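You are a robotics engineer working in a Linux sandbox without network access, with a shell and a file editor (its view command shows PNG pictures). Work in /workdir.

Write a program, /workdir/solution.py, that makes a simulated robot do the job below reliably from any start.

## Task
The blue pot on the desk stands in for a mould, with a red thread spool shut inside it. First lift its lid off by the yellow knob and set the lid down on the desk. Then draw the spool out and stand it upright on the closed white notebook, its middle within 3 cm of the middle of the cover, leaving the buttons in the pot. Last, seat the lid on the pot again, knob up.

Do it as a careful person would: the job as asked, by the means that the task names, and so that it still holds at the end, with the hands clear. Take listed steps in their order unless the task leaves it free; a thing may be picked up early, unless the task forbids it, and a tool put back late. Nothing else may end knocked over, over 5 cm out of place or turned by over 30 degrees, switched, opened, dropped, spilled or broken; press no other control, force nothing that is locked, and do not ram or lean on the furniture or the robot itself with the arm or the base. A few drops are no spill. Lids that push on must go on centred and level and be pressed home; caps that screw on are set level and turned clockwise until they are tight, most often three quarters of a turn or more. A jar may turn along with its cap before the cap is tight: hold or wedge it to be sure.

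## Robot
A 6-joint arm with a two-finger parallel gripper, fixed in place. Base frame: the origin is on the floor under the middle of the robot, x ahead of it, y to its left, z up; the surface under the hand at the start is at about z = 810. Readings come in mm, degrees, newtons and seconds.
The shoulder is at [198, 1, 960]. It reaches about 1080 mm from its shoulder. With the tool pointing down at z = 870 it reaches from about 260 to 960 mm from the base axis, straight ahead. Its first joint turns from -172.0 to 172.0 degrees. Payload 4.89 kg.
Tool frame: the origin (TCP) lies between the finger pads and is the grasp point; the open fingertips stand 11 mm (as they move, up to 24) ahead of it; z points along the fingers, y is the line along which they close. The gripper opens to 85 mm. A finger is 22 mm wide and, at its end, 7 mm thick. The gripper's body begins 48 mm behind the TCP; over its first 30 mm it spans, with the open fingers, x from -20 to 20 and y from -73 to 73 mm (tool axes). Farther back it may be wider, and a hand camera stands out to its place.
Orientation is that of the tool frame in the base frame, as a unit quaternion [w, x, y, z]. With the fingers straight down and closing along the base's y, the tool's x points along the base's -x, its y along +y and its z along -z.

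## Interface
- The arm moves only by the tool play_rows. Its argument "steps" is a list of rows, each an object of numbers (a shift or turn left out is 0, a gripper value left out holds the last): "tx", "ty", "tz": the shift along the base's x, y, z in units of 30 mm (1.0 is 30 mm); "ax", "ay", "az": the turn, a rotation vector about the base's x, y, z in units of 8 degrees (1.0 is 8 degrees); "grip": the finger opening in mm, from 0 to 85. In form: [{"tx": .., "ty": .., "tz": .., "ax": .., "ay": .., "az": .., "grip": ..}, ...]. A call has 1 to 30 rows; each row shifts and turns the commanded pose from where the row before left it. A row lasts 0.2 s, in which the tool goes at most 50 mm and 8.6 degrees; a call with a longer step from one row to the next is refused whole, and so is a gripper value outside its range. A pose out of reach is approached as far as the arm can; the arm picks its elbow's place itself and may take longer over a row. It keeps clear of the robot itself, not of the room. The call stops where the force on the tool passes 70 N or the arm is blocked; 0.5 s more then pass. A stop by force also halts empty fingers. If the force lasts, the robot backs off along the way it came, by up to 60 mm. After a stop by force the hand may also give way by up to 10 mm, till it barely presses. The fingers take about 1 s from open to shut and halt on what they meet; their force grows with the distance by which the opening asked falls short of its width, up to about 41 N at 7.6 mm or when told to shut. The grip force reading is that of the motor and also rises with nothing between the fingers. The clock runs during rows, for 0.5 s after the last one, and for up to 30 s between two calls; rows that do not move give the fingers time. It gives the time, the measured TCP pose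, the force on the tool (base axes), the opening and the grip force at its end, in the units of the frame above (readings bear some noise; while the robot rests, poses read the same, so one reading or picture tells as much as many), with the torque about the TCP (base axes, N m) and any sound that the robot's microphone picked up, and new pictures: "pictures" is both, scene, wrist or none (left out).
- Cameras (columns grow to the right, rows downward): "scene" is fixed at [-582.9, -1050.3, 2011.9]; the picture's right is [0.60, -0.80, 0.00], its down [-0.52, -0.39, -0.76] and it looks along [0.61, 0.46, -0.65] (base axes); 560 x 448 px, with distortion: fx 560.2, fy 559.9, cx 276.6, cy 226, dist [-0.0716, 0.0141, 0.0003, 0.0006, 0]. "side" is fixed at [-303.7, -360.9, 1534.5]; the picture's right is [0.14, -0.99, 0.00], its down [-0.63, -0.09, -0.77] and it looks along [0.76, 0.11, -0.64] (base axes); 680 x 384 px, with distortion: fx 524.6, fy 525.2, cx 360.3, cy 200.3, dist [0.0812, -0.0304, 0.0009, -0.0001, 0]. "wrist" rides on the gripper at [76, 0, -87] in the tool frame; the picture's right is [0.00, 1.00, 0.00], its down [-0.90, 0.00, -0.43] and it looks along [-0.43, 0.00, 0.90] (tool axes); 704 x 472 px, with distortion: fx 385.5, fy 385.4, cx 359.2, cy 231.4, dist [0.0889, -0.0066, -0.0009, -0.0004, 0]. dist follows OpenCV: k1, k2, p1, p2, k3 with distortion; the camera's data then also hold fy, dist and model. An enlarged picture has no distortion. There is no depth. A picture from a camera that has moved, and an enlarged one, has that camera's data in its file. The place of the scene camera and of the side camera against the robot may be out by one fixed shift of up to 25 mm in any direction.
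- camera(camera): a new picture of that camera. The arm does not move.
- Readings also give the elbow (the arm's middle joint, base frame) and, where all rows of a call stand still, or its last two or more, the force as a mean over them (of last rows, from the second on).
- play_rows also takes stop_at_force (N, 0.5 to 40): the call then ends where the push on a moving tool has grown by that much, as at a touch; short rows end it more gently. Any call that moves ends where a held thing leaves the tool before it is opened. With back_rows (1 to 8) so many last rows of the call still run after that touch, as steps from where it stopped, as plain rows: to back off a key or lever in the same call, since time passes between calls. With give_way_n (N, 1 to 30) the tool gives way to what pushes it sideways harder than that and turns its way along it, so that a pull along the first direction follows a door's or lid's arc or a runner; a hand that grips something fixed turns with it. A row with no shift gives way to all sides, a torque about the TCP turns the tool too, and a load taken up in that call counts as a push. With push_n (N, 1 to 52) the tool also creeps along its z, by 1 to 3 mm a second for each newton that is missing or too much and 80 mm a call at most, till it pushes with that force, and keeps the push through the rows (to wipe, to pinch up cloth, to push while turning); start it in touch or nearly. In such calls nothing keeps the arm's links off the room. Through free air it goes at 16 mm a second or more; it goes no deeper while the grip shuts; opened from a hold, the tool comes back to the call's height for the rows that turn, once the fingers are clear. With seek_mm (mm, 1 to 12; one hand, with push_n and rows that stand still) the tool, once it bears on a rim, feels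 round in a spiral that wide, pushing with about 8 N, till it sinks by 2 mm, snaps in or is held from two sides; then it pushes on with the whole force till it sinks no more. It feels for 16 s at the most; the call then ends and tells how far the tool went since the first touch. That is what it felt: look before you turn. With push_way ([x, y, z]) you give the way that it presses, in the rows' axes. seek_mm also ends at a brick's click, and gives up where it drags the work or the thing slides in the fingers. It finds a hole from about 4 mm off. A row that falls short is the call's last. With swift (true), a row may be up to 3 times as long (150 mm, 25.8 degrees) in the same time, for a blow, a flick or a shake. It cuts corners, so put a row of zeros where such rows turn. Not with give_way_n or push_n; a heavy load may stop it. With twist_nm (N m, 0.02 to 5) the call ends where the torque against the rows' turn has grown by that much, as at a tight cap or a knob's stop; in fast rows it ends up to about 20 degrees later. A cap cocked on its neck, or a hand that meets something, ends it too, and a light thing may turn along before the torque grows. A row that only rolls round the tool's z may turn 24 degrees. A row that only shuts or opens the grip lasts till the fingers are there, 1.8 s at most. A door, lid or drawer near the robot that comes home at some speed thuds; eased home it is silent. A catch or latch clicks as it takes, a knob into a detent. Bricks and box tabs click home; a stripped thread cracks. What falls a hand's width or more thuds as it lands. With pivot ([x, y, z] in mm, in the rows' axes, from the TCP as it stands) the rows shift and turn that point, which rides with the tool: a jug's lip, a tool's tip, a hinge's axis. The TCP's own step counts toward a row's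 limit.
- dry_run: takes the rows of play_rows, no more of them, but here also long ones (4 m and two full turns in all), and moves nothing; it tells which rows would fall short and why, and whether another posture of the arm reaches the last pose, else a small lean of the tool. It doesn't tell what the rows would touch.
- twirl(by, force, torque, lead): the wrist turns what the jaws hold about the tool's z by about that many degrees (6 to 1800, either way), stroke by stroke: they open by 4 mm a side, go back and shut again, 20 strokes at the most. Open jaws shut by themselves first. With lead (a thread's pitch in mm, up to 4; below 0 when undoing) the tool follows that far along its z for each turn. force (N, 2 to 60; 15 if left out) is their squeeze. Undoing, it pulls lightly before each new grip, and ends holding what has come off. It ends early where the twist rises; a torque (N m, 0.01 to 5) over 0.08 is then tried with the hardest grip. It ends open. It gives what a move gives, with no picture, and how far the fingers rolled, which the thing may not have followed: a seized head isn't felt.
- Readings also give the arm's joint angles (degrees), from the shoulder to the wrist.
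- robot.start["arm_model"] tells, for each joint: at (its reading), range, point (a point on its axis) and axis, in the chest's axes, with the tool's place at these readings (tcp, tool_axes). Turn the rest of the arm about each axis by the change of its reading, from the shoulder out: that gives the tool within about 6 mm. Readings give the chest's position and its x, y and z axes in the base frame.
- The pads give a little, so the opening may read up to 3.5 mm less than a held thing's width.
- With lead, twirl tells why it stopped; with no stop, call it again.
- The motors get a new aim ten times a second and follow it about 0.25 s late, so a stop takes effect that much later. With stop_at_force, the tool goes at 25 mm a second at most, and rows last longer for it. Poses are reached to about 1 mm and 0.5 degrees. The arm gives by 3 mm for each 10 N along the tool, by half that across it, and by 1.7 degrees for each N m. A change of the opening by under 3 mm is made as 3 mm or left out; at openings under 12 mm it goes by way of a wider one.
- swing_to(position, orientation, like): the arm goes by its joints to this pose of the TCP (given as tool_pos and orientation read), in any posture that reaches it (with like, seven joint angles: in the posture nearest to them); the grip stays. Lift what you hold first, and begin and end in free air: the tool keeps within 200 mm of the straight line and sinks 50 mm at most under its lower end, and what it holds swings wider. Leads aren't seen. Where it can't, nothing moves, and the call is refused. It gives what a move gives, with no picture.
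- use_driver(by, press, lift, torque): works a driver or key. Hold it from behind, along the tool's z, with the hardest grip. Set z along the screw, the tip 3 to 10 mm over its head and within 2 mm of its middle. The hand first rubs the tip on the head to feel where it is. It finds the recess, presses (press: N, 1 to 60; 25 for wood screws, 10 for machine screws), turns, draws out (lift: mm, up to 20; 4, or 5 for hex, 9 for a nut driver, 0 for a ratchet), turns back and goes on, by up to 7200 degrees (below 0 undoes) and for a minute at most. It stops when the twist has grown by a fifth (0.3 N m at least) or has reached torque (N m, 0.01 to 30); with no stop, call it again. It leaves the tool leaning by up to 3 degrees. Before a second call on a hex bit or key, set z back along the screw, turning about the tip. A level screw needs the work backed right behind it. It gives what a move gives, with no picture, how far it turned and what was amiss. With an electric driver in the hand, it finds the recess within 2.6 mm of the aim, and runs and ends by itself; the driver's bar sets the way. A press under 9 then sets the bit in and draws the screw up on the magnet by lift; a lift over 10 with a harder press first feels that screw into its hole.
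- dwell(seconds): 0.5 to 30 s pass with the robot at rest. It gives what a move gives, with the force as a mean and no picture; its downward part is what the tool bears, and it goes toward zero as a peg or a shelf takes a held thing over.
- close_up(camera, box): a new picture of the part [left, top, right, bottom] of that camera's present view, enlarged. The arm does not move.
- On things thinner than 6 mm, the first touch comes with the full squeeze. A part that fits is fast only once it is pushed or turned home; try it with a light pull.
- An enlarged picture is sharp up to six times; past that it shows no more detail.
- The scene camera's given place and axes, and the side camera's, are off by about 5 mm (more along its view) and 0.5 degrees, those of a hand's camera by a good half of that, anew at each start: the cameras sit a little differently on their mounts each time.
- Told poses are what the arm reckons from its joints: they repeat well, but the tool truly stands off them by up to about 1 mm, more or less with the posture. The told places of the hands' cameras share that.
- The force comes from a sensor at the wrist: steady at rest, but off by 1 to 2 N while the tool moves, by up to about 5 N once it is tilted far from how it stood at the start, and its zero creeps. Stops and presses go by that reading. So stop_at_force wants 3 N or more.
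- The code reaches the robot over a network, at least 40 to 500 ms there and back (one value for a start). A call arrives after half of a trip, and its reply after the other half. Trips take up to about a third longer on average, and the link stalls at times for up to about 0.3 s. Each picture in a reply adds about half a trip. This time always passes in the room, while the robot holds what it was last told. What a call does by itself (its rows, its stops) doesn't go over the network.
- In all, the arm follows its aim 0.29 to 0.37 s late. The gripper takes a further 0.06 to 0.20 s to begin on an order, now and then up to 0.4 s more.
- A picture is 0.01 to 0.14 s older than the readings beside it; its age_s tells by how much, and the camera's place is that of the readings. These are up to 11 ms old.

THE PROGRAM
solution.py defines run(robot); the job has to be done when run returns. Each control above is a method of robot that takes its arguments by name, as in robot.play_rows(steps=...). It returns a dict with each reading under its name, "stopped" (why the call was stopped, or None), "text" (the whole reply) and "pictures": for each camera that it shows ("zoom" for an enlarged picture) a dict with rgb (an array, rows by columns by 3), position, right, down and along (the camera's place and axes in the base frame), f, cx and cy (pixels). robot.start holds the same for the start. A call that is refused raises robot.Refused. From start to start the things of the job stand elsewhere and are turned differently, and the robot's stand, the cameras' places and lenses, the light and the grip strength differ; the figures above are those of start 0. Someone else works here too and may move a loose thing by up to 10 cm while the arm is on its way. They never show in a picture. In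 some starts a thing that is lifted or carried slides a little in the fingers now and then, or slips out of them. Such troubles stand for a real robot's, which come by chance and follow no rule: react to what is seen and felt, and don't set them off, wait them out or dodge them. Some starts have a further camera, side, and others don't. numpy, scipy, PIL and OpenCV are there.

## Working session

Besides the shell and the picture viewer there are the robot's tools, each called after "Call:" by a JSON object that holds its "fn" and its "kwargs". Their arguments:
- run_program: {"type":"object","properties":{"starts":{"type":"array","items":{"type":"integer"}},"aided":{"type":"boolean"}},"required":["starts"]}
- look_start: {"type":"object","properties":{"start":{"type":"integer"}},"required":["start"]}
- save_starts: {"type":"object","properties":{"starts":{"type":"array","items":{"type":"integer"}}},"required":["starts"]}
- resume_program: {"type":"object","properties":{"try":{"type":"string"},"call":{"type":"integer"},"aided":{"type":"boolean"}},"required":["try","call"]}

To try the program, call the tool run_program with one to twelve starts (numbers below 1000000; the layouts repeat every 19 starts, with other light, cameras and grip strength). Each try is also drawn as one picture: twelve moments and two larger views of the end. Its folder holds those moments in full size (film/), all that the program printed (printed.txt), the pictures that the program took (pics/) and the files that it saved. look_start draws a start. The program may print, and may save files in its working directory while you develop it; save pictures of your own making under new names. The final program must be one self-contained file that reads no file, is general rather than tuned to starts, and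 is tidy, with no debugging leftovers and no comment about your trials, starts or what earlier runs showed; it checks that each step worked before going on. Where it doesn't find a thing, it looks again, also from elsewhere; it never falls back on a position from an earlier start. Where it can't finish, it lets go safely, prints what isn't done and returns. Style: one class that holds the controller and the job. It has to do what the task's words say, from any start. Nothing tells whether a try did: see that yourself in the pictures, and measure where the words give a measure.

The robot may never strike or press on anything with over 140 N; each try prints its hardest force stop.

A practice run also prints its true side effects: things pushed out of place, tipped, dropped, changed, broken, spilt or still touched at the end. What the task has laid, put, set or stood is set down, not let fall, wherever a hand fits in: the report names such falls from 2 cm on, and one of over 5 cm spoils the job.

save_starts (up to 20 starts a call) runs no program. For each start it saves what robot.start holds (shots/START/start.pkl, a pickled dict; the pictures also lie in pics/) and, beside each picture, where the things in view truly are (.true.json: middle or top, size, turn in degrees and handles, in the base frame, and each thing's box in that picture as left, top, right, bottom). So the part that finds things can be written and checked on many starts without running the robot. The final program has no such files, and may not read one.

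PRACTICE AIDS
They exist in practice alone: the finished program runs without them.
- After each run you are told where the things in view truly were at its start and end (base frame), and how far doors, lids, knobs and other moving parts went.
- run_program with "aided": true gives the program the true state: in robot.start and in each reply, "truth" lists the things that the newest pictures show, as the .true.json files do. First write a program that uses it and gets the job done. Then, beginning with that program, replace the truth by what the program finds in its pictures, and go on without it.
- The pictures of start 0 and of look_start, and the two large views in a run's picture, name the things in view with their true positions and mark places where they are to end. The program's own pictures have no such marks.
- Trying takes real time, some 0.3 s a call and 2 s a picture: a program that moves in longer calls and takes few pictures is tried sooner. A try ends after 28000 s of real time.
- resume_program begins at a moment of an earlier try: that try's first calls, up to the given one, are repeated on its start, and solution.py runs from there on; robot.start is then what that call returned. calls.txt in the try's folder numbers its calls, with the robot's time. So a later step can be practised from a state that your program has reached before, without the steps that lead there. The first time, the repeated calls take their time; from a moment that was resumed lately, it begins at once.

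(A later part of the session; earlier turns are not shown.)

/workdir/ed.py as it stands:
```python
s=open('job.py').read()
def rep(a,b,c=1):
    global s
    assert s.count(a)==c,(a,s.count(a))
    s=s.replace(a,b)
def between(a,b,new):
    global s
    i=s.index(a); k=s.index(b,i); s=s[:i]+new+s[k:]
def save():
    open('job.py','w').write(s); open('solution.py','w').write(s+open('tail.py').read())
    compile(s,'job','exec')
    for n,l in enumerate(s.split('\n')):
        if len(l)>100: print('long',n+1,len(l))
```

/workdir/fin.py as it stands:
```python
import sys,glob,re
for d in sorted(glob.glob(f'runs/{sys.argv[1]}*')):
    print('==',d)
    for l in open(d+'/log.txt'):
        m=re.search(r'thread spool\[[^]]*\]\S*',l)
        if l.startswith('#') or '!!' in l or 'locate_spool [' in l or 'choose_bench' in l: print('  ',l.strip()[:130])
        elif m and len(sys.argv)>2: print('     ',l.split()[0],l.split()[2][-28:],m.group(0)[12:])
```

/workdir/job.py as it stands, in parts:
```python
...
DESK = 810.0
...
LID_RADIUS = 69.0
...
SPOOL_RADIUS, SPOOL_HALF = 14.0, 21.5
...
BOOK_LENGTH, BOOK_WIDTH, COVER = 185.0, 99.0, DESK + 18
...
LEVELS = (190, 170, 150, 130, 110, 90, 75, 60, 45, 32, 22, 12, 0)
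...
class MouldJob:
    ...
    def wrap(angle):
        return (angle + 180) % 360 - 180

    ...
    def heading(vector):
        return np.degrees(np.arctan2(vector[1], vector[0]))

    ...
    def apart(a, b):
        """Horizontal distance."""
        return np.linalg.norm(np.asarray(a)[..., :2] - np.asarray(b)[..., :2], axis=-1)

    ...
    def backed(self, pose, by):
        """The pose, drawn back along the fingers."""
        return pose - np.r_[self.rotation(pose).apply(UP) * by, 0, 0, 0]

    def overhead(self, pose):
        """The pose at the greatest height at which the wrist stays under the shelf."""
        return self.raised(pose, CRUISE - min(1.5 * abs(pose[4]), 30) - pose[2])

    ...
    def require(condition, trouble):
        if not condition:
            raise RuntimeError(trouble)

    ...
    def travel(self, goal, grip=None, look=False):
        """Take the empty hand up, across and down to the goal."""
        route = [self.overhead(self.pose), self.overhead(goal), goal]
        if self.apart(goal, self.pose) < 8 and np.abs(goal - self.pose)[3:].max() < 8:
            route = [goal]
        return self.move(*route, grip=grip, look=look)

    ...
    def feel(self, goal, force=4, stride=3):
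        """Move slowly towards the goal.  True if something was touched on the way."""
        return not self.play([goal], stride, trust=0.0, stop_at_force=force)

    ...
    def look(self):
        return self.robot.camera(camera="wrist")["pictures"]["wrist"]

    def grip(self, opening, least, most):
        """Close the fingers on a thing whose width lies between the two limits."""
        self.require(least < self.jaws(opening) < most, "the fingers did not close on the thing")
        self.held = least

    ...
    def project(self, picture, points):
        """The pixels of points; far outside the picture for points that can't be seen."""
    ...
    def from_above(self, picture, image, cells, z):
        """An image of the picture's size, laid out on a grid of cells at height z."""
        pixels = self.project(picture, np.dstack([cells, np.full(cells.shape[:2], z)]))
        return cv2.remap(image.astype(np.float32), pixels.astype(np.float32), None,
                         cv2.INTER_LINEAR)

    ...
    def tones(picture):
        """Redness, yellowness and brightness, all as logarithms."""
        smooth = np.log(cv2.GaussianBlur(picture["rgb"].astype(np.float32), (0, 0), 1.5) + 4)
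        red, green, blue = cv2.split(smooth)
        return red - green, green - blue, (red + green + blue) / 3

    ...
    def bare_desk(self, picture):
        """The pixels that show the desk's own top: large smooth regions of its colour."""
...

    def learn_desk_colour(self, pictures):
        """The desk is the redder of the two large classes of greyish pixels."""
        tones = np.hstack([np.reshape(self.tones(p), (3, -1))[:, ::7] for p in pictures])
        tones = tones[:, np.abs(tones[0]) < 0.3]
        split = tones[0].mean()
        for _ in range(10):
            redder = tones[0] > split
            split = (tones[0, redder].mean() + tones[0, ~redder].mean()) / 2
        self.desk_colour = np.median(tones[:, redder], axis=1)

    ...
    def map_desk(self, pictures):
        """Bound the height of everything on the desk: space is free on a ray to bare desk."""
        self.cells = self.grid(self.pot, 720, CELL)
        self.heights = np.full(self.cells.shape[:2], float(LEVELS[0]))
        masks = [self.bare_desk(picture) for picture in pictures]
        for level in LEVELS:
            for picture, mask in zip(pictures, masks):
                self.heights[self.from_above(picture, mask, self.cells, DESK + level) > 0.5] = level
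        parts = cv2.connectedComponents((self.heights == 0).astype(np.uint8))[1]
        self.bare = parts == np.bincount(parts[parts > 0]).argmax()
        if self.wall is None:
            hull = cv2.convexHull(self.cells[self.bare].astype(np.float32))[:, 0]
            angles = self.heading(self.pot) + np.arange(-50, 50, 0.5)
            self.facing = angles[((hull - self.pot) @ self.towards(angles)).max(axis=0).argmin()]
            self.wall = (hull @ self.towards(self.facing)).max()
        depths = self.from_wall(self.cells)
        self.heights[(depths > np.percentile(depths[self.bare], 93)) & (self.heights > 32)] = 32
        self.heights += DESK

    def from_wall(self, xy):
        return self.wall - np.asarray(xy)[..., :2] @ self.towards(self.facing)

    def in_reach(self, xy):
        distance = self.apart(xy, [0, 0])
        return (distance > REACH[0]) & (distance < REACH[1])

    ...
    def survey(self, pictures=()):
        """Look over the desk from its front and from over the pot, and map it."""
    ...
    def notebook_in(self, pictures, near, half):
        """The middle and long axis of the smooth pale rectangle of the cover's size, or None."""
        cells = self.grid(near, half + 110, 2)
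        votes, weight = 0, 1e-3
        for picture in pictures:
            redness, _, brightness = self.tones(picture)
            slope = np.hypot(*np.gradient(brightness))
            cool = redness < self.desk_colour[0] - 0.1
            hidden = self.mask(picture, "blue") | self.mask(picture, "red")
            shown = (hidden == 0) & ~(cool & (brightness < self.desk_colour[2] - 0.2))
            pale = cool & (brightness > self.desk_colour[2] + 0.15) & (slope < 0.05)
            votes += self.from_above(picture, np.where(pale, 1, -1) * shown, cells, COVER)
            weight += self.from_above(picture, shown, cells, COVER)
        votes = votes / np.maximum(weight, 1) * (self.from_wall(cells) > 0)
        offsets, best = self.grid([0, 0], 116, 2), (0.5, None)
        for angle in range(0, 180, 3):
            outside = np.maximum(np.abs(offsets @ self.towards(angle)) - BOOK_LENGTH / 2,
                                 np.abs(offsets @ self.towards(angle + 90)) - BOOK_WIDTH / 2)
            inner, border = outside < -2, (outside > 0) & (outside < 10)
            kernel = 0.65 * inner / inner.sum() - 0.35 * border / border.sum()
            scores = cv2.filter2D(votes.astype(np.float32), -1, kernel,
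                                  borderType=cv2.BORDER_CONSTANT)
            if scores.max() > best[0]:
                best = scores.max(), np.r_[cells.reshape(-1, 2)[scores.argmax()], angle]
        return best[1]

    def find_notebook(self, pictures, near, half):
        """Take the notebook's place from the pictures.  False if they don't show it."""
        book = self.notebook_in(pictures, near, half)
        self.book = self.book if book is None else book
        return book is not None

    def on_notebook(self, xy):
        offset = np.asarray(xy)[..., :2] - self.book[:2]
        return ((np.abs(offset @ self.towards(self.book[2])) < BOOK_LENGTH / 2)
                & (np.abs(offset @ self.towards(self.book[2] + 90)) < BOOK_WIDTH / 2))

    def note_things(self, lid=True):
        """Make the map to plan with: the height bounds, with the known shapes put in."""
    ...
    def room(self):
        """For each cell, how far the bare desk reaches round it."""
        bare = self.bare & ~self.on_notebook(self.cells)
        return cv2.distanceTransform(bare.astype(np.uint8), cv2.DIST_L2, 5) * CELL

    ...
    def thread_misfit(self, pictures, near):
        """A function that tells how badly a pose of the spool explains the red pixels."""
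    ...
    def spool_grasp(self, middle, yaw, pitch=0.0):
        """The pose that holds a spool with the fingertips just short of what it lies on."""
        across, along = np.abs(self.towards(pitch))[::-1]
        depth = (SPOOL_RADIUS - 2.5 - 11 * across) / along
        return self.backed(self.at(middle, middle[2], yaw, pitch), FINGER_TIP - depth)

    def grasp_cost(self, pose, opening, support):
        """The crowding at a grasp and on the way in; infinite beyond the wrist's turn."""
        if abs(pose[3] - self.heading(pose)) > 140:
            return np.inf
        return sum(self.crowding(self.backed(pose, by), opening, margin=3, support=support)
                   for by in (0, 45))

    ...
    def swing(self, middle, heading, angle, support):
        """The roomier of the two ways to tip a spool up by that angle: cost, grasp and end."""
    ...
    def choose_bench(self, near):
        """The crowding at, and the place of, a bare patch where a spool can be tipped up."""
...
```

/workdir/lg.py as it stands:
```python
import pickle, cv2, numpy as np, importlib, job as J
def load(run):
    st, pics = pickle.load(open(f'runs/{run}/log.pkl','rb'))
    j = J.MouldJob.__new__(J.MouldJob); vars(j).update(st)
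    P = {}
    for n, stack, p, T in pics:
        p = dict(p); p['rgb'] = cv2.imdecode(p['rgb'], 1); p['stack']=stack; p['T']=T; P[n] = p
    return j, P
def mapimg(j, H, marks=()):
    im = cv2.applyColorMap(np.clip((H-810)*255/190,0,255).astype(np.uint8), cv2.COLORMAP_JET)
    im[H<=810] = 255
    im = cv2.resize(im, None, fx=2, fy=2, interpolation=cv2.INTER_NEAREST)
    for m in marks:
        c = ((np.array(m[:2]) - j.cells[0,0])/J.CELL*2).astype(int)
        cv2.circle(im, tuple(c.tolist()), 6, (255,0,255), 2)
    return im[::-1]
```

Call:
{"fn": "run_program", "kwargs": {"starts": [37,38,39,40,41,55], "aided": true}}

```text
start 37: the program ran to its end; ended at 472 s after 180 calls; force stops 0; side effects: thread red was dropped, not set down; picture: runs/019_start37/film.png
truly, at the start (base frame, mm): pot lid middle [444.0, -390.0, 960.0], turned -135.0 degrees; wall desk top top [619.0, -124.0, 810.0], turned -135.0 degrees; notebook middle [396.0, -279.0, 819.0], turned -67.0 degrees; pot middle [444.0, -390.0, 875.0], turned -135.0 degrees; swab box lid middle [455.0, -80.0, 837.0], turned -147.0 degrees; mid-length used cotton swab middle [667.0, 55.0, 812.0], turned -19.0 degrees; light switch middle [925.0, -122.0, 1193.0], turned to 5.0 degrees (shut -5.0, open 5.0); swab box middle [455.0, -80.0, 822.0], turned -147.0 degrees; short used cotton swab middle [645.0, 112.0, 812.0], turned -116.0 degrees; lip balm middle [546.0, -144.0, 817.0], turned -147.0 degrees; short used cotton swab middle [739.0, 97.0, 812.0], turned -107.0 degrees; long used cotton swab middle [760.0, 118.0, 812.0], turned -99.0 degrees; phone charger middle [834.0, 20.0, 825.0], turned -141.0 degrees
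truly, at the end (base frame, mm): pot lid middle [443.0, -392.0, 960.0], turned -117.0 degrees; wall desk top top [619.0, -124.0, 810.0], turned -135.0 degrees; thread spool middle [396.0, -280.0, 850.0], turned -135.0 degrees; notebook middle [396.0, -279.0, 819.0], turned -67.0 degrees; pot middle [444.0, -390.0, 875.0], turned -135.0 degrees; crumpled tissue middle [284.0, -432.0, 957.0], turned -125.0 degrees; crumpled tissue middle [307.0, -457.0, 904.0], turned -131.0 degrees; crumpled tissue middle [314.0, -499.0, 945.0], turned -161.0 degrees; remote plus key middle [325.0, -230.0, 829.0], slid to -0.0 (shut 0.0, open 2.0); notebook cover middle [397.0, -282.0, 828.0], turned to -0.0 degrees (shut 0.0, open 170.0); remote minus key middle [314.0, -212.0, 829.0], slid to -0.0 (shut 0.0, open 2.0); remote power key middle [338.0, -211.0, 829.0], slid to -0.0 (shut 0.0, open 2.0); remote control middle [331.0, -215.0, 819.0], turned -60.0 degrees; desk bin middle [296.0, -463.0, 882.0], turned -127.0 degrees; crumpled tissue middle [297.0, -461.0, 847.0], turned -135.0 degrees; swab box lid middle [455.0, -80.0, 837.0], turned -147.0 degrees
truly, parts that move: light switch turns from -5 (shut) to 5 (open) degrees: 5 at the start, 5 to 5 on the way, 5 at the end; notebook cover turns from 0 (shut) to 170 (open) degrees: -0 at the start, -0 to -0 on the way, -0 at the end; remote plus key slides from 0 (shut) to 2 (open) mm: -0 at the start, -0 to -0 on the way, -0 at the end; remote power key slides from 0 (shut) to 2 (open) mm: -0 at the start, -0 to -0 on the way, -0 at the end; remote minus key slides from 0 (shut) to 2 (open) mm: -0 at the start, -0 to -0 on the way, -0 at the end; right desk drawer slides from 0 (shut) to 290 (open) mm: 0 at the start, 0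 to 0 on the way, 0 at the end; left desk drawer slides from 0 (shut) to 290 (open) mm: 0 at the start, 0 to 0 on the way, 0 at the end
stand spool: a move ended early (the held thing left the tool)
stand spool: the fingers did not close on the thing
stand spool: the fingers did not close on the thing
stand spool: the load slipped out of the fingers
Done: the spool stands on the notebook and the lid is seated.

start 38: the program ran to its end; ended at 221 s after 92 calls; force stops 0; side effects: thread red was dropped, not set down; picture: runs/019_start38/film.png
truly, at the start (base frame, mm): pot lid middle [444.0, -390.0, 960.0], turned -135.0 degrees; wall desk top top [619.0, -124.0, 810.0], turned -135.0 degrees; notebook middle [538.0, -283.0, 819.0], turned -129.0 degrees; pot middle [444.0, -390.0, 875.0], turned -135.0 degrees; crumpled tissue middle [284.0, -432.0, 957.0], turned -125.0 degrees; crumpled tissue middle [314.0, -499.0, 945.0], turned -161.0 degrees; crumpled tissue middle [307.0, -457.0, 904.0], turned -131.0 degrees; desk bin middle [296.0, -463.0, 882.0], turned -127.0 degrees; crumpled tissue middle [297.0, -461.0, 847.0], turned -135.0 degrees; water bottle middle [505.0, -372.0, 1491.0], turned -75.0 degrees; remote plus key middle [325.0, -230.0, 829.0], slid to -0.0 (shut 0.0, open 2.0); remote power key middle [338.0, -211.0, 829.0], slid to -0.0 (shut 0.0, open 2.0); remote minus key middle [314.0, -212.0, 829.0], slid to -0.0 (shut 0.0, open 2.0); remote control middle [331.0, -215.0, 819.0], turned -60.0 degrees; notebook cover middle [537.0, -285.0, 828.0], turned to -0.0 degrees (shut 0.0, open 170.0); swab box lid middle [455.0, -80.0, 837.0], turned -147.0 degrees
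truly, at the end (base frame, mm): pot lid middle [443.0, -390.0, 960.0], turned -135.0 degrees; wall desk top top [619.0, -124.0, 810.0], turned -135.0 degrees; thread spool middle [532.0, -280.0, 850.0], turned -141.0 degrees; notebook middle [538.0, -283.0, 819.0], turned -129.0 degrees; pot middle [444.0, -390.0, 875.0], turned -135.0 degrees; notebook cover middle [537.0, -285.0, 828.0], turned to -0.0 degrees (shut 0.0, open 170.0); crumpled tissue middle [284.0, -432.0, 957.0], turned -125.0 degrees; crumpled tissue middle [307.0, -457.0, 904.0], turned -131.0 degrees; remote power key middle [338.0, -211.0, 829.0], slid to -0.0 (shut 0.0, open 2.0); crumpled tissue middle [314.0, -499.0, 945.0], turned -161.0 degrees; remote plus key middle [325.0, -230.0, 829.0], slid to -0.0 (shut 0.0, open 2.0); remote control middle [331.0, -215.0, 819.0], turned -60.0 degrees; remote minus key middle [314.0, -212.0, 829.0], slid to -0.0 (shut 0.0, open 2.0); lip balm middle [546.0, -144.0, 817.0], turned -147.0 degrees; desk bin middle [296.0, -463.0, 882.0], turned -127.0 degrees; crumpled tissue middle [297.0, -461.0, 847.0], turned -135.0 degrees
truly, parts that move: remote plus key slides from 0 (shut) to 2 (open) mm: -0 at the start, -0 to -0 on the way, -0 at the end; remote power key slides from 0 (shut) to 2 (open) mm: -0 at the start, -0 to -0 on the way, -0 at the end; remote minus key slides from 0 (shut) to 2 (open) mm: -0 at the start, -0 to -0 on the way, -0 at the end; notebook cover turns from 0 (shut) to 170 (open) degrees: -0 at the start, -0 to -0 on the way, -0 at the end; right desk drawer slides from 0 (shut) to 290 (open) mm: 0 at the start, 0 to 0 on the way, 0 at the end; light switch turns from -5 (shut) to 5 (open) degrees: 5 at the start, 5 to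 5 on the way, 5 at the end; left desk drawer slides from 0 (shut) to 290 (open) mm: 0 at the start, 0 to 0 on the way, 0 at the end
stand spool: a move ended early (the held thing left the tool)
Done: the spool stands on the notebook and the lid is seated.

start 39: the program ran to its end; ended at 105 s after 50 calls; force stops 0; side effects: button brown tipped; thread red tipped; thread red was dropped, not set down; picture: runs/019_start39/film.png
truly, at the start (base frame, mm): pot lid middle [409.0, -426.0, 960.0], turned -135.0 degrees; wall desk top top [583.0, -159.0, 810.0], turned -135.0 degrees; notebook middle [360.0, -315.0, 819.0], turned -67.0 degrees; pot middle [409.0, -426.0, 875.0], turned -135.0 degrees; crumpled tissue middle [248.0, -468.0, 957.0], turned -125.0 degrees; crumpled tissue middle [279.0, -535.0, 945.0], turned -161.0 degrees; crumpled tissue middle [272.0, -493.0, 904.0], turned -131.0 degrees; desk bin middle [261.0, -499.0, 882.0], turned -127.0 degrees; crumpled tissue middle [261.0, -497.0, 847.0], turned -135.0 degrees
truly, at the end (base frame, mm): pot lid middle [581.0, -310.0, 835.0], turned -135.0 degrees; wall desk top top [583.0, -159.0, 810.0], turned -135.0 degrees; thread spool middle [425.0, -415.0, 828.0], turned -13.0 degrees; notebook middle [360.0, -315.0, 819.0], turned -67.0 degrees; pot middle [411.0, -427.0, 875.0], turned -135.0 degrees; crumpled tissue middle [248.0, -468.0, 957.0], turned -125.0 degrees; crumpled tissue middle [279.0, -535.0, 945.0], turned -161.0 degrees; crumpled tissue middle [272.0, -493.0, 904.0], turned -131.0 degrees; spare button middle [414.0, -406.0, 816.0], turned -124.0 degrees; spare button middle [407.0, -451.0, 816.0], turned 12.0 degrees; spare button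 middle [392.0, -411.0, 816.0], turned -76.0 degrees; spare button middle [385.0, -441.0, 816.0], turned -146.0 degrees; desk bin middle [261.0, -499.0, 882.0], turned -127.0 degrees; notebook cover middle [361.0, -317.0, 828.0], turned to -0.0 degrees (shut 0.0, open 170.0); remote plus key middle [290.0, -266.0, 829.0], slid to -0.0 (shut 0.0, open 2.0); remote power key middle [302.0, -246.0, 829.0], slid to -0.0 (shut 0.0, open 2.0)
truly, parts that move: notebook cover turns from 0 (shut) to 170 (open) degrees: -0 at the start, -0 to -0 on the way, -0 at the end; remote plus key slides from 0 (shut) to 2 (open) mm: -0 at the start, -0 to -0 on the way, -0 at the end; remote power key slides from 0 (shut) to 2 (open) mm: -0 at the start, -0 to -0 on the way, -0 at the end; remote minus key slides from 0 (shut) to 2 (open) mm: -0 at the start, -0 to -0 on the way, -0 at the end; right desk drawer slides from 0 (shut) to 290 (open) mm: 0 at the start, 0 to 0 on the way, 0 at the end; light switch turns from -5 (shut) to 5 (open) degrees: 5 at the start, 5 to 5 on the way, 5 at the end; left desk drawer slides from 0 (shut) to 290 (open) mm: 0 at the start, 0 to 0 on the way, 0 at the end
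stand spool: a move ended early (the held thing left the tool)
stand spool: the spool lies in the pot, deeper than the hand goes
Not done: standing the spool on the notebook, seating the lid

start 40: the program ran to its end; ended at 291 s after 108 calls; force stops 0; side effects: none; picture: runs/019_start40/film.png
truly, at the start (base frame, mm): pot lid middle [515.0, -390.0, 960.0], turned -135.0 degrees; wall desk top top [689.0, -124.0, 810.0], turned -135.0 degrees; notebook middle [467.0, -279.0, 819.0], turned -67.0 degrees; pot middle [515.0, -390.0, 875.0], turned -135.0 degrees; swab box lid middle [525.0, -80.0, 837.0], turned -147.0 degrees; swab box middle [525.0, -80.0, 822.0], turned -147.0 degrees; lip balm middle [617.0, -144.0, 817.0], turned -147.0 degrees; water bottle middle [576.0, -372.0, 1491.0], turned -75.0 degrees; remote power key middle [409.0, -211.0, 829.0], slid to -0.0 (shut 0.0, open 2.0); remote minus key middle [385.0, -212.0, 829.0], slid to -0.0 (shut 0.0, open 2.0); remote plus key middle [396.0, -230.0, 829.0], slid to -0.0 (shut 0.0, open 2.0); remote control middle [402.0, -215.0, 819.0], turned -60.0 degrees; notebook cover middle [468.0, -282.0, 828.0], turned to -0.0 degrees (shut 0.0, open 170.0); mid-length used cotton swab middle [738.0, 55.0, 812.0], turned -19.0 degrees; light switch middle [996.0, -122.0, 1193.0], turned to 5.0 degrees (shut -5.0, open 5.0); short used cotton swab middle [716.0, 112.0, 812.0], turned -116.0 degrees
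truly, at the end (base frame, mm): pot lid middle [515.0, -391.0, 960.0], turned -150.0 degrees; wall desk top top [689.0, -124.0, 810.0], turned -135.0 degrees; thread spool middle [465.0, -276.0, 850.0], turned -160.0 degrees; notebook middle [467.0, -279.0, 819.0], turned -67.0 degrees; pot middle [515.0, -390.0, 875.0], turned -135.0 degrees; crumpled tissue middle [354.0, -432.0, 957.0], turned -125.0 degrees; crumpled tissue middle [378.0, -457.0, 904.0], turned -131.0 degrees; crumpled tissue middle [385.0, -499.0, 945.0], turned -161.0 degrees; remote plus key middle [396.0, -230.0, 829.0], slid to -0.0 (shut 0.0, open 2.0); notebook cover middle [468.0, -282.0, 828.0], turned to -0.0 degrees (shut 0.0, open 170.0); remote minus key middle [385.0, -212.0, 829.0], slid to -0.0 (shut 0.0, open 2.0); remote power key middle [409.0, -211.0, 829.0], slid to -0.0 (shut 0.0, open 2.0); remote control middle [402.0, -215.0, 819.0], turned -60.0 degrees; desk bin middle [367.0, -463.0, 882.0], turned -127.0 degrees; crumpled tissue middle [367.0, -461.0, 847.0], turned -135.0 degrees; swab box lid middle [525.0, -80.0, 837.0], turned -147.0 degrees
truly, parts that move: remote power key slides from 0 (shut) to 2 (open) mm: -0 at the start, -0 to -0 on the way, -0 at the end; remote minus key slides from 0 (shut) to 2 (open) mm: -0 at the start, -0 to -0 on the way, -0 at the end; remote plus key slides from 0 (shut) to 2 (open) mm: -0 at the start, -0 to -0 on the way, -0 at the end; notebook cover turns from 0 (shut) to 170 (open) degrees: -0 at the start, -0 to -0 on the way, -0 at the end; light switch turns from -5 (shut) to 5 (open) degrees: 5 at the start, 5 to 5 on the way, 5 at the end; right desk drawer slides from 0 (shut) to 290 (open) mm: 0 at the start, 0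 to 0 on the way, 0 at the end; left desk drawer slides from 0 (shut) to 290 (open) mm: 0 at the start, 0 to 0 on the way, 0 at the end
stand spool: a move ended early (the held thing left the tool)
stand spool: the spool is no longer where it was
Done: the spool stands on the notebook and the lid is seated.

start 41: the program ran to its end; ended at 527 s after 184 calls; force stops 0; side effects: thread red tipped; picture: runs/019_start41/film.png
truly, at the start (base frame, mm): pot lid middle [444.0, -390.0, 960.0], turned -135.0 degrees; wall desk top top [619.0, -124.0, 810.0], turned -135.0 degrees; notebook middle [396.0, -279.0, 819.0], turned -67.0 degrees; pot middle [444.0, -390.0, 875.0], turned -135.0 degrees; crumpled tissue middle [284.0, -432.0, 957.0], turned -125.0 degrees; crumpled tissue middle [314.0, -499.0, 945.0], turned -161.0 degrees; crumpled tissue middle [307.0, -457.0, 904.0], turned -131.0 degrees; desk bin middle [296.0, -463.0, 882.0], turned -127.0 degrees; crumpled tissue middle [297.0, -461.0, 847.0], turned -135.0 degrees; notebook cover middle [397.0, -282.0, 828.0], turned to -0.0 degrees (shut 0.0, open 170.0); remote plus key middle [325.0, -230.0, 829.0], slid to -0.0 (shut 0.0, open 2.0); remote minus key middle [314.0, -212.0, 829.0], slid to -0.0 (shut 0.0, open 2.0); remote power key middle [338.0, -211.0, 829.0], slid to -0.0 (shut 0.0, open 2.0); remote control middle [331.0, -215.0, 819.0], turned -60.0 degrees; water bottle middle [505.0, -372.0, 1491.0], turned -75.0 degrees; swab box lid middle [455.0, -80.0, 837.0], turned -147.0 degrees
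truly, at the end (base frame, mm): pot lid middle [617.0, -274.0, 835.0], turned -136.0 degrees; wall desk top top [619.0, -124.0, 810.0], turned -135.0 degrees; thread spool middle [572.0, -66.0, 824.0], turned -81.0 degrees; notebook middle [396.0, -280.0, 819.0], turned -67.0 degrees; pot middle [450.0, -393.0, 875.0], turned -134.0 degrees; mid-length used cotton swab middle [667.0, 55.0, 812.0], turned -19.0 degrees; short used cotton swab middle [739.0, 97.0, 812.0], turned -107.0 degrees; long used cotton swab middle [760.0, 118.0, 812.0], turned -99.0 degrees; short used cotton swab middle [645.0, 112.0, 812.0], turned -116.0 degrees; phone charger middle [834.0, 20.0, 825.0], turned -141.0 degrees; light switch middle [925.0, -122.0, 1193.0], turned to 5.0 degrees (shut -5.0, open 5.0); memory stick middle [943.0, -32.0, 814.0], turned -143.0 degrees; lip balm middle [546.0, -144.0, 817.0], turned -147.0 degrees; left desk drawer middle [721.0, 78.0, 699.0], slid to 0.0 (shut 0.0, open 290.0); swab box lid middle [455.0, -80.0, 837.0], turned -147.0 degrees; swab box middle [455.0, -80.0, 822.0], turned -147.0 degrees
truly, parts that move: notebook cover turns from 0 (shut) to 170 (open) degrees: -0 at the start, -0 to -0 on the way, -0 at the end; remote plus key slides from 0 (shut) to 2 (open) mm: -0 at the start, -0 to -0 on the way, -0 at the end; remote minus key slides from 0 (shut) to 2 (open) mm: -0 at the start, -0 to -0 on the way, -0 at the end; remote power key slides from 0 (shut) to 2 (open) mm: -0 at the start, -0 to -0 on the way, -0 at the end; right desk drawer slides from 0 (shut) to 290 (open) mm: 0 at the start, 0 to 0 on the way, 0 at the end; light switch turns from -5 (shut) to 5 (open) degrees: 5 at the start, 5 to 5 on the way, 5 at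 the end; left desk drawer slides from 0 (shut) to 290 (open) mm: 0 at the start, 0 to 0 on the way, 0 at the end
stand spool: a move ended early (the held thing left the tool)
stand spool: the fingers met something beside the spool
stand spool: the fingers did not close on the thing
stand spool: the fingers did not close on the thing
stand spool: a move ended early (None)
stand spool: the spool is no longer where it was
stand spool: the fingers did not close on the thing
stand spool: the spool is no longer where it was
Not done: standing the spool on the notebook, seating the lid

start 55: the program ran to its end; ended at 332 s after 134 calls; force stops 0; side effects: none; picture: runs/019_start55/film.png
truly, at the start (base frame, mm): pot lid middle [412.0, 740.0, 960.0], turned 0.0 degrees; wall desk top top [100.0, 675.0, 810.0], turned 0.0 degrees; notebook middle [368.0, 628.0, 819.0], turned 68.0 degrees; pot middle [412.0, 740.0, 875.0], turned 0.0 degrees
truly, at the end (base frame, mm): pot lid middle [412.0, 739.0, 960.0], turned -15.0 degrees; wall desk top top [100.0, 675.0, 810.0], turned 0.0 degrees; thread spool middle [368.0, 627.0, 850.0], turned -82.0 degrees; notebook middle [368.0, 626.0, 819.0], turned 68.0 degrees; pot middle [412.0, 740.0, 875.0], turned 0.0 degrees; crumpled tissue middle [555.0, 656.0, 957.0], turned 10.0 degrees; crumpled tissue middle [556.0, 690.0, 904.0], turned 4.0 degrees; crumpled tissue middle [581.0, 725.0, 945.0], turned -26.0 degrees; remote plus key middle [383.0, 543.0, 829.0], slid to -0.0 (shut 0.0, open 2.0); notebook cover middle [369.0, 629.0, 828.0], turned to -0.0 degrees (shut 0.0, open 170.0); remote minus key middle [378.0, 522.0, 829.0], slid to -0.0 (shut 0.0, open 2.0); remote power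 key middle [360.0, 538.0, 829.0], slid to -0.0 (shut 0.0, open 2.0); remote control middle [368.0, 536.0, 819.0], turned 75.0 degrees; desk bin middle [568.0, 687.0, 882.0], turned 8.0 degrees; crumpled tissue middle [567.0, 686.0, 847.0], turned 0.0 degrees; swab box lid middle [185.0, 528.0, 837.0], turned -12.0 degrees
truly, parts that move: notebook cover turns from 0 (shut) to 170 (open) degrees: -0 at the start, -0 to -0 on the way, -0 at the end; remote power key slides from 0 (shut) to 2 (open) mm: -0 at the start, -0 to -0 on the way, -0 at the end; remote plus key slides from 0 (shut) to 2 (open) mm: -0 at the start, -0 to -0 on the way, -0 at the end; remote minus key slides from 0 (shut) to 2 (open) mm: -0 at the start, -0 to -0 on the way, -0 at the end; right desk drawer slides from 0 (shut) to 290 (open) mm: 0 at the start, 0 to 0 on the way, 0 at the end; left desk drawer slides from 0 (shut) to 290 (open) mm: 0 at the start, 0 to 0 on the way, 0 at the end
stand spool: a move ended early (the held thing left the tool)
stand spool: the fingers did not close on the thing
Done: the spool stands on the notebook and the lid is seated.
```

```bash
cd /workdir && python3 fin.py 019 v | cut -c1-125 | grep -v "839\]\|838\]"
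```

```text
== runs/019_start37
   # drop at row 9 of 11
      45 g>stand_spool>draw_spool [384, -276, 843]y-90.0t90
   !! stand_spool RuntimeError('a move ended early (the held thing left the tool)')
   .. locate_spool [ 383.4 -276.4  842. ] [-1. -0.  0.]
   .. choose_bench 6.7 [588.9 -54.7 824. ]
      63 spool>right_spool>take_spool [383, -276, 862]y-90.0t90
      64 etch_spool>right_spool>carry [589, -54, 843]y-45.0t90
      65 right_spool>touch_down>feel [589, -54, 824]y-45.0t90
   .. locate_spool [589.3 -54.6 824. ] [-0.7 -0.7 -0. ]
   .. choose_bench 9.6 [716.9 -22.7 824. ]
   !! stand_spool RuntimeError('the fingers did not close on the thing')
   .. locate_spool [590. -55. 824.] [-0.7 -0.7 -0. ]
   .. choose_bench 9.7 [716.9 -22.4 824. ]
      91 spool>right_spool>take_spool [596, -61, 841]y-45.0t90
      92 etch_spool>right_spool>carry [716, -21, 845]y-46.0t90
      93 right_spool>touch_down>feel [716, -22, 824]y-45.0t90
   .. locate_spool [716.2 -22.2 824. ] [-0.7 -0.7 -0. ]
   .. choose_bench 17.4 [780.9 -86.4 824. ]
   !! stand_spool RuntimeError('the fingers did not close on the thing')
   .. locate_spool [716.1 -22.1 824. ] [-0.7 -0.7 -0. ]
   .. choose_bench 17.4 [781.1 -86.4 824. ]
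      119 spool>right_spool>take_spool [715, -22, 844]y-44.0t90
      120 etch_spool>right_spool>carry [781, -86, 844]y-45.0t90
      121 right_spool>touch_down>feel [781, -86, 824]y-45.0t90
   .. locate_spool [780.8 -86.8 824. ] [-0.7 -0.7 -0. ]
   .. choose_bench 17.4 [781.1 -86.4 824. ]
      131 pool>fetch_spool>right_spool [780, -88, 851]y-89.0t1
      132 right_spool>touch_down>feel [777, -90, 835]y-80.0t5
   !! stand_spool RuntimeError('the load slipped out of the fingers')
      133 let_go>jaws [778, -89, 831]y-75.0t0
   .. locate_spool [778.  -89.6 831.5] [0. 0. 1.]
      150 spool>fetch_spool>take_spool [778, -89, 852]y-75.0t0
      152 _spool>put_on_notebook>carry [396, -280, 865]y-135.0t0
      154 _on_notebook>touch_down>feel [396, -280, 850]y-135.0t0
   .. locate_spool [ 396.4 -280.4  849.5] [0. 0. 1.]
   .. locate_spool [ 396.1 -280.1  849.5] [0. 0. 1.]
== runs/019_start38
   # drop at row 10 of 12
      44 g>stand_spool>draw_spool [551, -283, 850]y-126.0t0
   !! stand_spool RuntimeError('a move ended early (the held thing left the tool)')
   .. locate_spool [ 550.5 -282.7  849.5] [0. 0. 1.]
      62 spool>fetch_spool>take_spool [551, -283, 870]y-126.0t0
      64 _spool>put_on_notebook>carry [532, -281, 866]y-141.0t0
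      66 _on_notebook>touch_down>feel [532, -280, 850]y-141.0t0
   .. locate_spool [ 531.9 -280.   849.5] [0. 0. 1.]
   .. locate_spool [ 531.9 -280.2  849.5] [0. 0. 1.]
== runs/019_start39
      43 draw_spool>grip>jaws [409, -426, 837]y-136.0t1
   # drop at row 10 of 11
      44 g>stand_spool>draw_spool [425, -416, 828]y-13.0t90
   !! stand_spool RuntimeError('a move ended early (the held thing left the tool)')
   !! stand_spool RuntimeError('the spool lies in the pot, deeper than the hand goes')
== runs/019_start40
   # drop at row 10 of 11
      45 g>stand_spool>draw_spool [467, -280, 850]y-132.0t0
   !! stand_spool RuntimeError('a move ended early (the held thing left the tool)')
   .. locate_spool [ 466.9 -281.3  849.5] [0. 0. 1.]
      60 etch_spool>take_spool>travel [421, -284, 850]y-130.0t0
   !! stand_spool RuntimeError('the spool is no longer where it was')
   .. locate_spool [ 421.3 -284.5  849.5] [0. 0. 1.]
      78 spool>fetch_spool>take_spool [422, -283, 870]y-130.0t0
      80 _spool>put_on_notebook>carry [466, -276, 866]y-160.0t0
      82 _on_notebook>touch_down>feel [465, -276, 850]y-160.0t0
   .. locate_spool [ 465.  -277.1  849.5] [0. 0. 1.]
   .. locate_spool [ 465.  -276.8  849.5] [0. 0. 1.]
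== runs/019_start41
   # drop at row 9 of 11
   !! stand_spool RuntimeError('a move ended early (the held thing left the tool)')
   .. locate_spool [ 350.5 -253.2  842. ] [-0.1  1.   0. ]
   .. choose_bench 10.7 [588.1 -53.8 824. ]
   !! stand_spool RuntimeError('the fingers met something beside the spool')
   .. locate_spool [ 350.7 -253.2  842. ] [-0.1  1.   0. ]
   .. choose_bench 10.7 [618.9 -21.8 824. ]
   !! stand_spool RuntimeError('the fingers did not close on the thing')
   .. locate_spool [ 348.8 -251.7  842. ] [-0.2  1.   0. ]
   .. choose_bench 12.6 [586.9 -53.8 824. ]
   !! stand_spool RuntimeError('the fingers did not close on the thing')
   .. locate_spool [ 346.9 -249.9  842. ] [-0.2  1.   0. ]
   .. choose_bench 7.4 [622.8 -23.1 824. ]
   !! stand_spool RuntimeError('a move ended early (None)')
   .. locate_spool [ 346.9 -250.   842. ] [-0.2  1.   0. ]
   .. choose_bench 6.5 [593.4 -56.4 824. ]
   !! stand_spool RuntimeError('the spool is no longer where it was')
   .. locate_spool [ 346.8 -249.7  842. ] [-0.2  1.   0. ]
   .. choose_bench 6.4 [593.2 -56.5 824. ]
      145 spool>right_spool>take_spool [356, -247, 855]y-116.0t104
      146 etch_spool>right_spool>carry [593, -57, 840]y-175.0t104
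      147 right_spool>touch_down>feel [593, -57, 828]y-176.0t103
      148 right_spool>release>jaws [590, -49, 824]y-45.0t90
   .. locate_spool [589.9 -49.5 824. ] [0.7 0.7 0. ]
   .. choose_bench 10.3 [721.2 -24.5 824. ]
   !! stand_spool RuntimeError('the fingers did not close on the thing')
      156 let_go>jaws [588, -48, 824]y-42.0t90
   .. locate_spool [588.5 -48.2 824. ] [0.7 0.8 0. ]
   .. choose_bench 9.4 [657.6   7.4 824. ]
      173 spool>right_spool>take_spool [588, -48, 844]y-42.0t90
      175 right_spool>touch_down>feel [657, 8, 824]y-45.0t90
      176 right_spool>release>jaws [665, 0, 824]y135.0t90
   .. locate_spool [665.   -0.2 824. ] [0.7 0.7 0. ]
   .. choose_bench 16.4 [721.6 -24.6 824. ]
      181 ight_spool>take_spool>travel [610, -32, 824]y104.0t90
   !! stand_spool RuntimeError('the spool is no longer where it was')
      182 let_go>jaws [572, -66, 824]y-81.0t90
== runs/019_start55
      45 draw_spool>grip>jaws [412, 740, 837]y0.0t1
   # drop at row 10 of 11
   !! stand_spool RuntimeError('a move ended early (the held thing left the tool)')
   .. locate_spool [386.1 664.1 838. ] [ 0.4  0.9 -0.3]
   .. choose_bench 16.1 [107.2 691.5 824. ]
   !! stand_spool RuntimeError('the fingers did not close on the thing')
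   .. locate_spool [385.2 661.1 838.8] [ 0.4  0.9 -0.3]
   .. choose_bench 16.1 [107.4 691.5 824. ]
      81 spool>right_spool>take_spool [383, 654, 855]y-26.0t101
      82 etch_spool>right_spool>carry [110, 691, 843]y-92.0t100
      83 right_spool>touch_down>feel [110, 692, 828]y-92.0t99
      84 right_spool>release>jaws [112, 692, 824]y-90.0t90
   .. locate_spool [112.4 690.8 824. ] [ 1. -0.  0.]
   .. choose_bench 0.0 [107.4 691.5 824. ]
      93 spool>right_spool>take_spool [125, 692, 837]y-94.0t90
      94 pool>fetch_spool>right_spool [114, 692, 851]y-83.0t4
      95 right_spool>touch_down>feel [114, 692, 832]y-83.0t4
      96 right_spool>release>jaws [114, 694, 831]y-83.0t0
   .. locate_spool [115.3 693.2 831.5] [0. 0. 1.]
      103 take_spool>grip>jaws [116, 694, 832]y-82.0t0
      104 spool>fetch_spool>take_spool [115, 693, 851]y-82.0t0
      106 _spool>put_on_notebook>carry [368, 626, 866]y-82.0t0
      108 _on_notebook>touch_down>feel [368, 627, 850]y-82.0t0
   .. locate_spool [368.3 626.1 849.5] [0. 0. 1.]
   .. locate_spool [368.9 626.1 849.5] [0. 0. 1.]
```

```bash
cd /workdir && grep -B4 "did not close\|met something\|ended early (None\|no longer\|load slipped" runs/019_start37/log.txt runs/019_start41/log.txt runs/019_start55/log.txt -h | grep -v "^--\|choose_bench\|locate_spool \[" | sed 's/etch_spool>//; s/ight_spool>//; s/stand_spool RuntimeError//' | cut -c1-150; grep -h "draw_spool>grip" runs/01[89]*/log.txt | cut -d' ' -f6-13 | tr '\n' ';'
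```

```text
71 t176 rtake_spool>travel [590.1, -55.0, 882.5] [-135, 0] Fz 0.1 g 40.0 
72 t179 rtake_spool>feel [590.1, -54.9, 836.4] [-135, 0] Fz 0.3 g 40.0 
73 t180 take_spool>grip>jaws [590.1, -54.9, 836.5] [-135, 0] Fz 0.1 g 16.3 
   !! ('the fingers did not close on the thing')
99 t263 rtake_spool>travel [715.1, -21.8, 882.0] [-135, 0] Fz -0.2 g 40.0 
100 t266 rtake_spool>feel [715.3, -22.1, 836.6] [-135, 0] Fz 0.2 g 40.0 
101 t268 take_spool>grip>jaws [715.5, -22.1, 836.7] [-135, 0] Fz 0.7 g 16.3 
   !! ('the fingers did not close on the thing')
129 t350 take_spool>grip>jaws [771.1, -96.3, 838.3] [45, -45] Fz -1.1 g 27.2 
130 t352 frtake_spool [760.8, -105.3, 852.7] [45, -45] Fz -1.3 g 27.2  thread spool[771, -95, 838]y-45.0t90
131 t355 stand_spool>fright_spool [789.6, -77.3, 865.6] [46, 45] Fz -1.8 g 27.2  thread spool[780, -88, 851]y-89.0t1
132 t358 rtouch_down>feel [790.5, -77.3, 845.9] [45, 45] Fz -1.1 g 16.8 stopped in row 10: the force on the tool thread spool[777, -90, 835]y-80.0t5
   !! ('the load slipped out of the fingers')
59 t140 rtake_spool>travel [355.4, -284.3, 895.7] [-82, 30] Fz 1.0 g 40.3 
60 t141 rtake_spool>feel [355.2, -283.8, 895.2] [-82, 30] Fz 2.2 g 40.3 stopped in row 3: the force on the tool 
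   !! ('the fingers met something beside the spool')
75 t192 rtake_spool>travel [352.9, -268.9, 900.0] [-82, 15] Fz 1.0 g 40.0 
76 t194 rtake_spool>feel [350.4, -257.1, 857.5] [-83, 15] Fz 0.5 g 40.0 
77 t196 take_spool>grip>jaws [350.5, -257.0, 857.1] [-83, 15] Fz 0.6 g 16.6  thread spool[350, -255, 839]y-123.0t102 remote control[329, -212, 819]y-6
   !! ('the fingers did not close on the thing')
92 t245 rtake_spool>travel [351.5, -267.2, 900.3] [100, -15] Fz 0.6 g 40.0 
93 t247 rtake_spool>feel [349.2, -255.8, 856.9] [100, -15] Fz 0.7 g 40.0  pot[447, -391, 875]y-136.0t0
94 t249 take_spool>grip>jaws [349.2, -255.8, 856.7] [100, -15] Fz 0.8 g 16.6  thread spool[349, -253, 839]y-112.0t103 remote control[328, -210, 819]y-
   !! ('the fingers did not close on the thing')
109 t295 locate_spool>view>travel [282.2, -282.9, 1044.8] [20, 0] Fz 0.1 g 85.3 
110 t302 rtake_spool>travel [353.8, -284.0, 902.0] [103, -27] Fz 19.5 g 40.3  pot[448, -393, 877]y-136.0t3
   !! ('a move ended early (None)')
126 t357 rtake_spool>travel [377.3, -243.3, 984.1] [-167, -30] Fz 0.5 g 55.1 
127 t359 rtake_spool>travel [377.3, -243.2, 895.0] [-167, -30] Fz 0.5 g 55.1 
   !! ('the spool is no longer where it was')
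153 t439 rtake_spool>travel [590.1, -49.9, 881.8] [48, 0] Fz 0.3 g 40.3 
154 t442 rtake_spool>feel [589.9, -49.6, 836.6] [48, 0] Fz 1.0 g 40.3 
155 t443 take_spool>grip>jaws [589.9, -49.7, 836.7] [48, 0] Fz 0.7 g 16.6 
   !! ('the fingers did not close on the thing')
180 t515 locate_spool>view>travel [599.0, -23.7, 1044.6] [20, 0] Fz 0.7 g 85.0 
181 t521 rtake_spool>travel [696.3, 32.1, 869.1] [46, 45] Fz 0.1 g 40.3  thread spool[610, -32, 824]y104.0t90
   !! ('the spool is no longer where it was')
61 t143 rtake_spool>travel [379.6, 649.4, 895.8] [66, -15] Fz 0.7 g 39.6 
62 t145 rtake_spool>feel [383.9, 659.8, 853.4] [66, -15] Fz 0.3 g 39.6 
63 t147 take_spool>grip>jaws [383.9, 659.9, 855.1] [66, -15] Fz 4.0 g 16.6  thread spool[386, 664, 839]y-26.0t100
   !! ('the fingers did not close on the thing')
876.9] [-58, 0] Fz 2.8 g 27.7 ;876.8] [-109, 0] Fz 3.1 g 27.6 ;876.7] [-109, 0] Fz 3.4 g 27.5 ;877.2] [-84, 0] Fz 2.9 g 28.1 ;877.2] [-109, 0] Fz 2.3 g 27.6 ;876.7] [-84, 0] Fz 3.9 g 28.2 ;877.2] [-57, 0] Fz 2.9 g 27.6 ;877.6] [78, 0] Fz 3.1 g 27.6 ;877.1] [-84, 0] Fz 3.3 g 28.0 ;876.6] [-84, 0] Fz 3.3 g 28.0 ;876.6] [-109, 0] Fz 3.1 g 27.6 ;876.5] [-84, 0] Fz 2.9 g 27.9 ;877.0] [-84, 0] Fz 3.1 g 28.1 ;877.0] [102, 0] Fz 2.3 g 27.7 ;
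```

```bash
cd /workdir && cat > p3.py <<'EOF'
from ed import rep, between, save
rep('''        self.cells = self.heights = self.bare = self.things = None
''','''        self.overview = self.cells = self.heights = self.bare = self.things = None
''')
rep('''        self.require(self.find_notebook(self.survey(views), self.pot, 600),
                     "the notebook was not found")
''','''        self.overview = self.survey(views)
        self.require(self.find_notebook(self.overview, self.pot, 600), "the notebook was not found")
''')
rep('''            self.map_desk(pictures + views)
            self.heights[self.apart(self.cells, middle) < SPOOL_RADIUS + 4] = DESK
''','''            pictures += views
            self.map_desk(self.overview + pictures)
''')
rep('''        picture = self.travel(self.backed(grasp, 45), grip=opening, look=True)
        self.require(self.thread_misfit([picture], middle)(middle, axis) < 0.45,
''','''        near = self.backed(grasp, 45)
        self.travel(self.overhead(near), grip=opening)
        self.require(not self.feel(near, force=5, stride=5), "the hand met something on its way")
        self.require(self.thread_misfit([self.look()], middle)(middle, axis) < 0.45,
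''')
rep("self.grip(0, opening - 20, opening - 5)","self.grip(0, 13, opening - 5)")
rep("(self.stand_spool, 8,","(self.stand_spool, 12,")
rep('''        fit = (self.room() > 45) & self.in_reach(self.cells) & (self.from_wall(self.cells) > 130)
        fit &= self.apart(self.cells, self.lid) > LID_RADIUS + 45
''','''        fit = (self.room() > 45) & self.in_reach(self.cells) & (self.from_wall(self.cells) > 130)
        for thing in (self.lid, self.pot):
            fit &= self.apart(self.cells, thing) > LID_RADIUS + 45
''')
save()
EOF
python3 p3.py; cat > t9.py <<'EOF'
from lg import *
import sys
for run,k0,k1,mid,ax in (('019_start41',46,59,[350.5,-253.2,842],[-.1,1,0]),('019_start37',46,71,[589.3,-54.6,824],[-.707,-.707,0]),('019_start55',46,61,[386.1,664.1,838],[.4,.87,-.3])):
    j,P=load(run)
    j.pot=np.array(P[max(k for k in P if k<40)]['T']['pot']['centre'][:2],float)
    j.lid=np.array([p['T']['pot lid']['centre'] for k,p in P.items() if 20<k<45 and 'pot lid' in p['T']][-1])+[0,0,15.]
    j.spool=None
    ov=[p for k,p in P.items() if 'survey' in p['stack'] or p['stack'].startswith('find_things') or p['stack'].endswith('find_things') if k<14]
    new=[p for k,p in P.items() if k0<k<k1 and 'view' in p['stack']]
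    j.map_desk(ov+new); j.note_things()
    mid=np.array(mid); ax=np.array(ax)/np.linalg.norm(ax)
    sup=max(mid[2]-21.5*abs(ax[2])-14*np.hypot(*ax[:2]),810)
    print(run,len(ov),len(new),'swing',round(j.swing(mid,j.heading(ax),90,sup)[0],1),'bench',j.choose_bench(mid))
    for turn,op in ((0,40),(180,40),(90,55),(270,55)):
        print(turn,[round(j.grasp_cost(j.spool_grasp(mid,j.facing+j.wrap(j.heading(ax)+turn-j.facing),p),op,sup)) if abs(j.facing+j.wrap(j.heading(ax)+turn-j.facing)-j.heading(mid))<139 else '-' for p in (-30,-15,0,15,30)])
    if run.endswith('41'): cv2.imwrite('v.png',mapimg(j,j.things,[mid,j.choose_bench(mid)[1]])[40:560,200:720])
EOF
python3 t9.py
```

```text
019_start41 9 10 swing 251.9 bench (np.float64(6.03253002880566), array([620., -22., 824.]))
0 [30, 33, 99, 108, 123]
180 [123, 108, 99, 33, 10]
90 [58, 83, 141, 89, 57]
270 [57, 89, 141, 83, 58]
019_start37 10 13 swing 8.7 bench (np.float64(0.0), array([652.,  10., 824.]))
0 [0, 0, 0, 0, 0]
180 [0, 0, 0, 0, 0]
90 [0, 0, 0, 0, 0]
270 ['-', '-', '-', '-', '-']
019_start55 11 10 swing 543.2 bench (np.float64(0.0), array([524., 500., 824.]))
0 [27, 24, 84, 241, 353]
180 ['-', '-', '-', '-', '-']
90 [142, 164, 185, 180, 172]
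270 [172, 180, 185, 164, 142]
```

View /workdir/v.png

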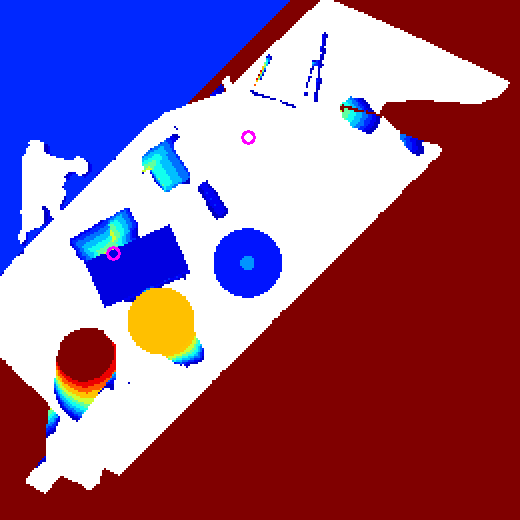

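```bash
cd /workdir && cat > p4.py <<'EOF'
from ed import rep, between, save
rep('''    def learn_desk_colour(self, pictures):''','''    def pale_and_dark(self, picture):
        """The smooth pale pixels and the dark ones, among those less red than the desk."""
        redness, _, brightness = self.tones(picture)
        cool = redness < self.desk_colour[0] - 0.1
        smooth = np.hypot(*np.gradient(brightness)) < 0.05
        brightness -= self.desk_colour[2]
        return cool & smooth & (brightness > 0.15), cool & (brightness < -0.2)

    def bare_cover(self, picture):
        """The pixels that show the notebook's cover, once its place is known."""
        region = np.zeros(picture["rgb"].shape[:2], np.uint8)
        if self.book is not None:
            places = self.cells[self.on_notebook(self.cells)]
            pixels = self.project(picture, np.c_[places, np.full(len(places), COVER)])
            cv2.fillConvexPoly(region, cv2.convexHull(pixels.astype(np.int32)), 1)
        return region & self.pale_and_dark(picture)[0]

    def learn_desk_colour(self, pictures):''')
rep('''            redness, _, brightness = self.tones(picture)
            slope = np.hypot(*np.gradient(brightness))
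            cool = redness < self.desk_colour[0] - 0.1
            hidden = self.mask(picture, "blue") | self.mask(picture, "red")
            shown = (hidden == 0) & ~(cool & (brightness < self.desk_colour[2] - 0.2))
            pale = cool & (brightness > self.desk_colour[2] + 0.15) & (slope < 0.05)
''','''            pale, dark = self.pale_and_dark(picture)
            shown = (self.mask(picture, "blue") | self.mask(picture, "red") | dark) == 0
''')
rep('''        """Bound the height of everything on the desk: space is free on a ray to bare desk."""
''','''        """Bound the height of everything: space is free on a ray to the bare desk or cover."""
''')
rep('''        masks = [self.bare_desk(picture) for picture in pictures]
        for level in LEVELS:
            for picture, mask in zip(pictures, masks):
                self.heights[self.from_above(picture, mask, self.cells, DESK + level) > 0.5] = level
''','''        masks = [(self.bare_desk(picture), self.bare_cover(picture)) for picture in pictures]
        for level in LEVELS:
            for picture, (desk, cover) in zip(pictures, masks):
                free = desk | cover if DESK + level > COVER else desk
                self.heights[self.from_above(picture, free, self.cells, DESK + level) > 0.5] = level
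''')
rep('''        self.require(self.find_notebook(self.overview, self.pot, 600), "the notebook was not found")
''','''        self.require(self.find_notebook(self.overview, self.pot, 600), "the notebook was not found")
        self.map_desk(self.overview)
''')
save()
EOF
python3 p4.py; time python3 t9.py
```

```text
019_start41 9 10 swing 242.1 bench (np.float64(6.03253002880566), array([620., -22., 824.]))
0 [25, 7, 21, 58, 105]
180 [105, 58, 21, 7, 5]
90 [57, 74, 110, 60, 47]
270 [47, 60, 110, 74, 57]
019_start37 10 13 swing 7.6 bench (np.float64(0.0), array([588., -22., 824.]))
0 [0, 0, 0, 0, 0]
180 [0, 0, 0, 0, 0]
90 [0, 0, 0, 0, 0]
270 ['-', '-', '-', '-', '-']
019_start55 11 10 swing 485.3 bench (np.float64(0.0), array([524., 596., 824.]))
0 [22, 12, 75, 234, 346]
180 ['-', '-', '-', '-', '-']
90 [142, 164, 185, 180, 172]
270 [172, 180, 185, 164, 142]
real	0m5.757s
user	0m5.773s
sys	0m0.469s
```

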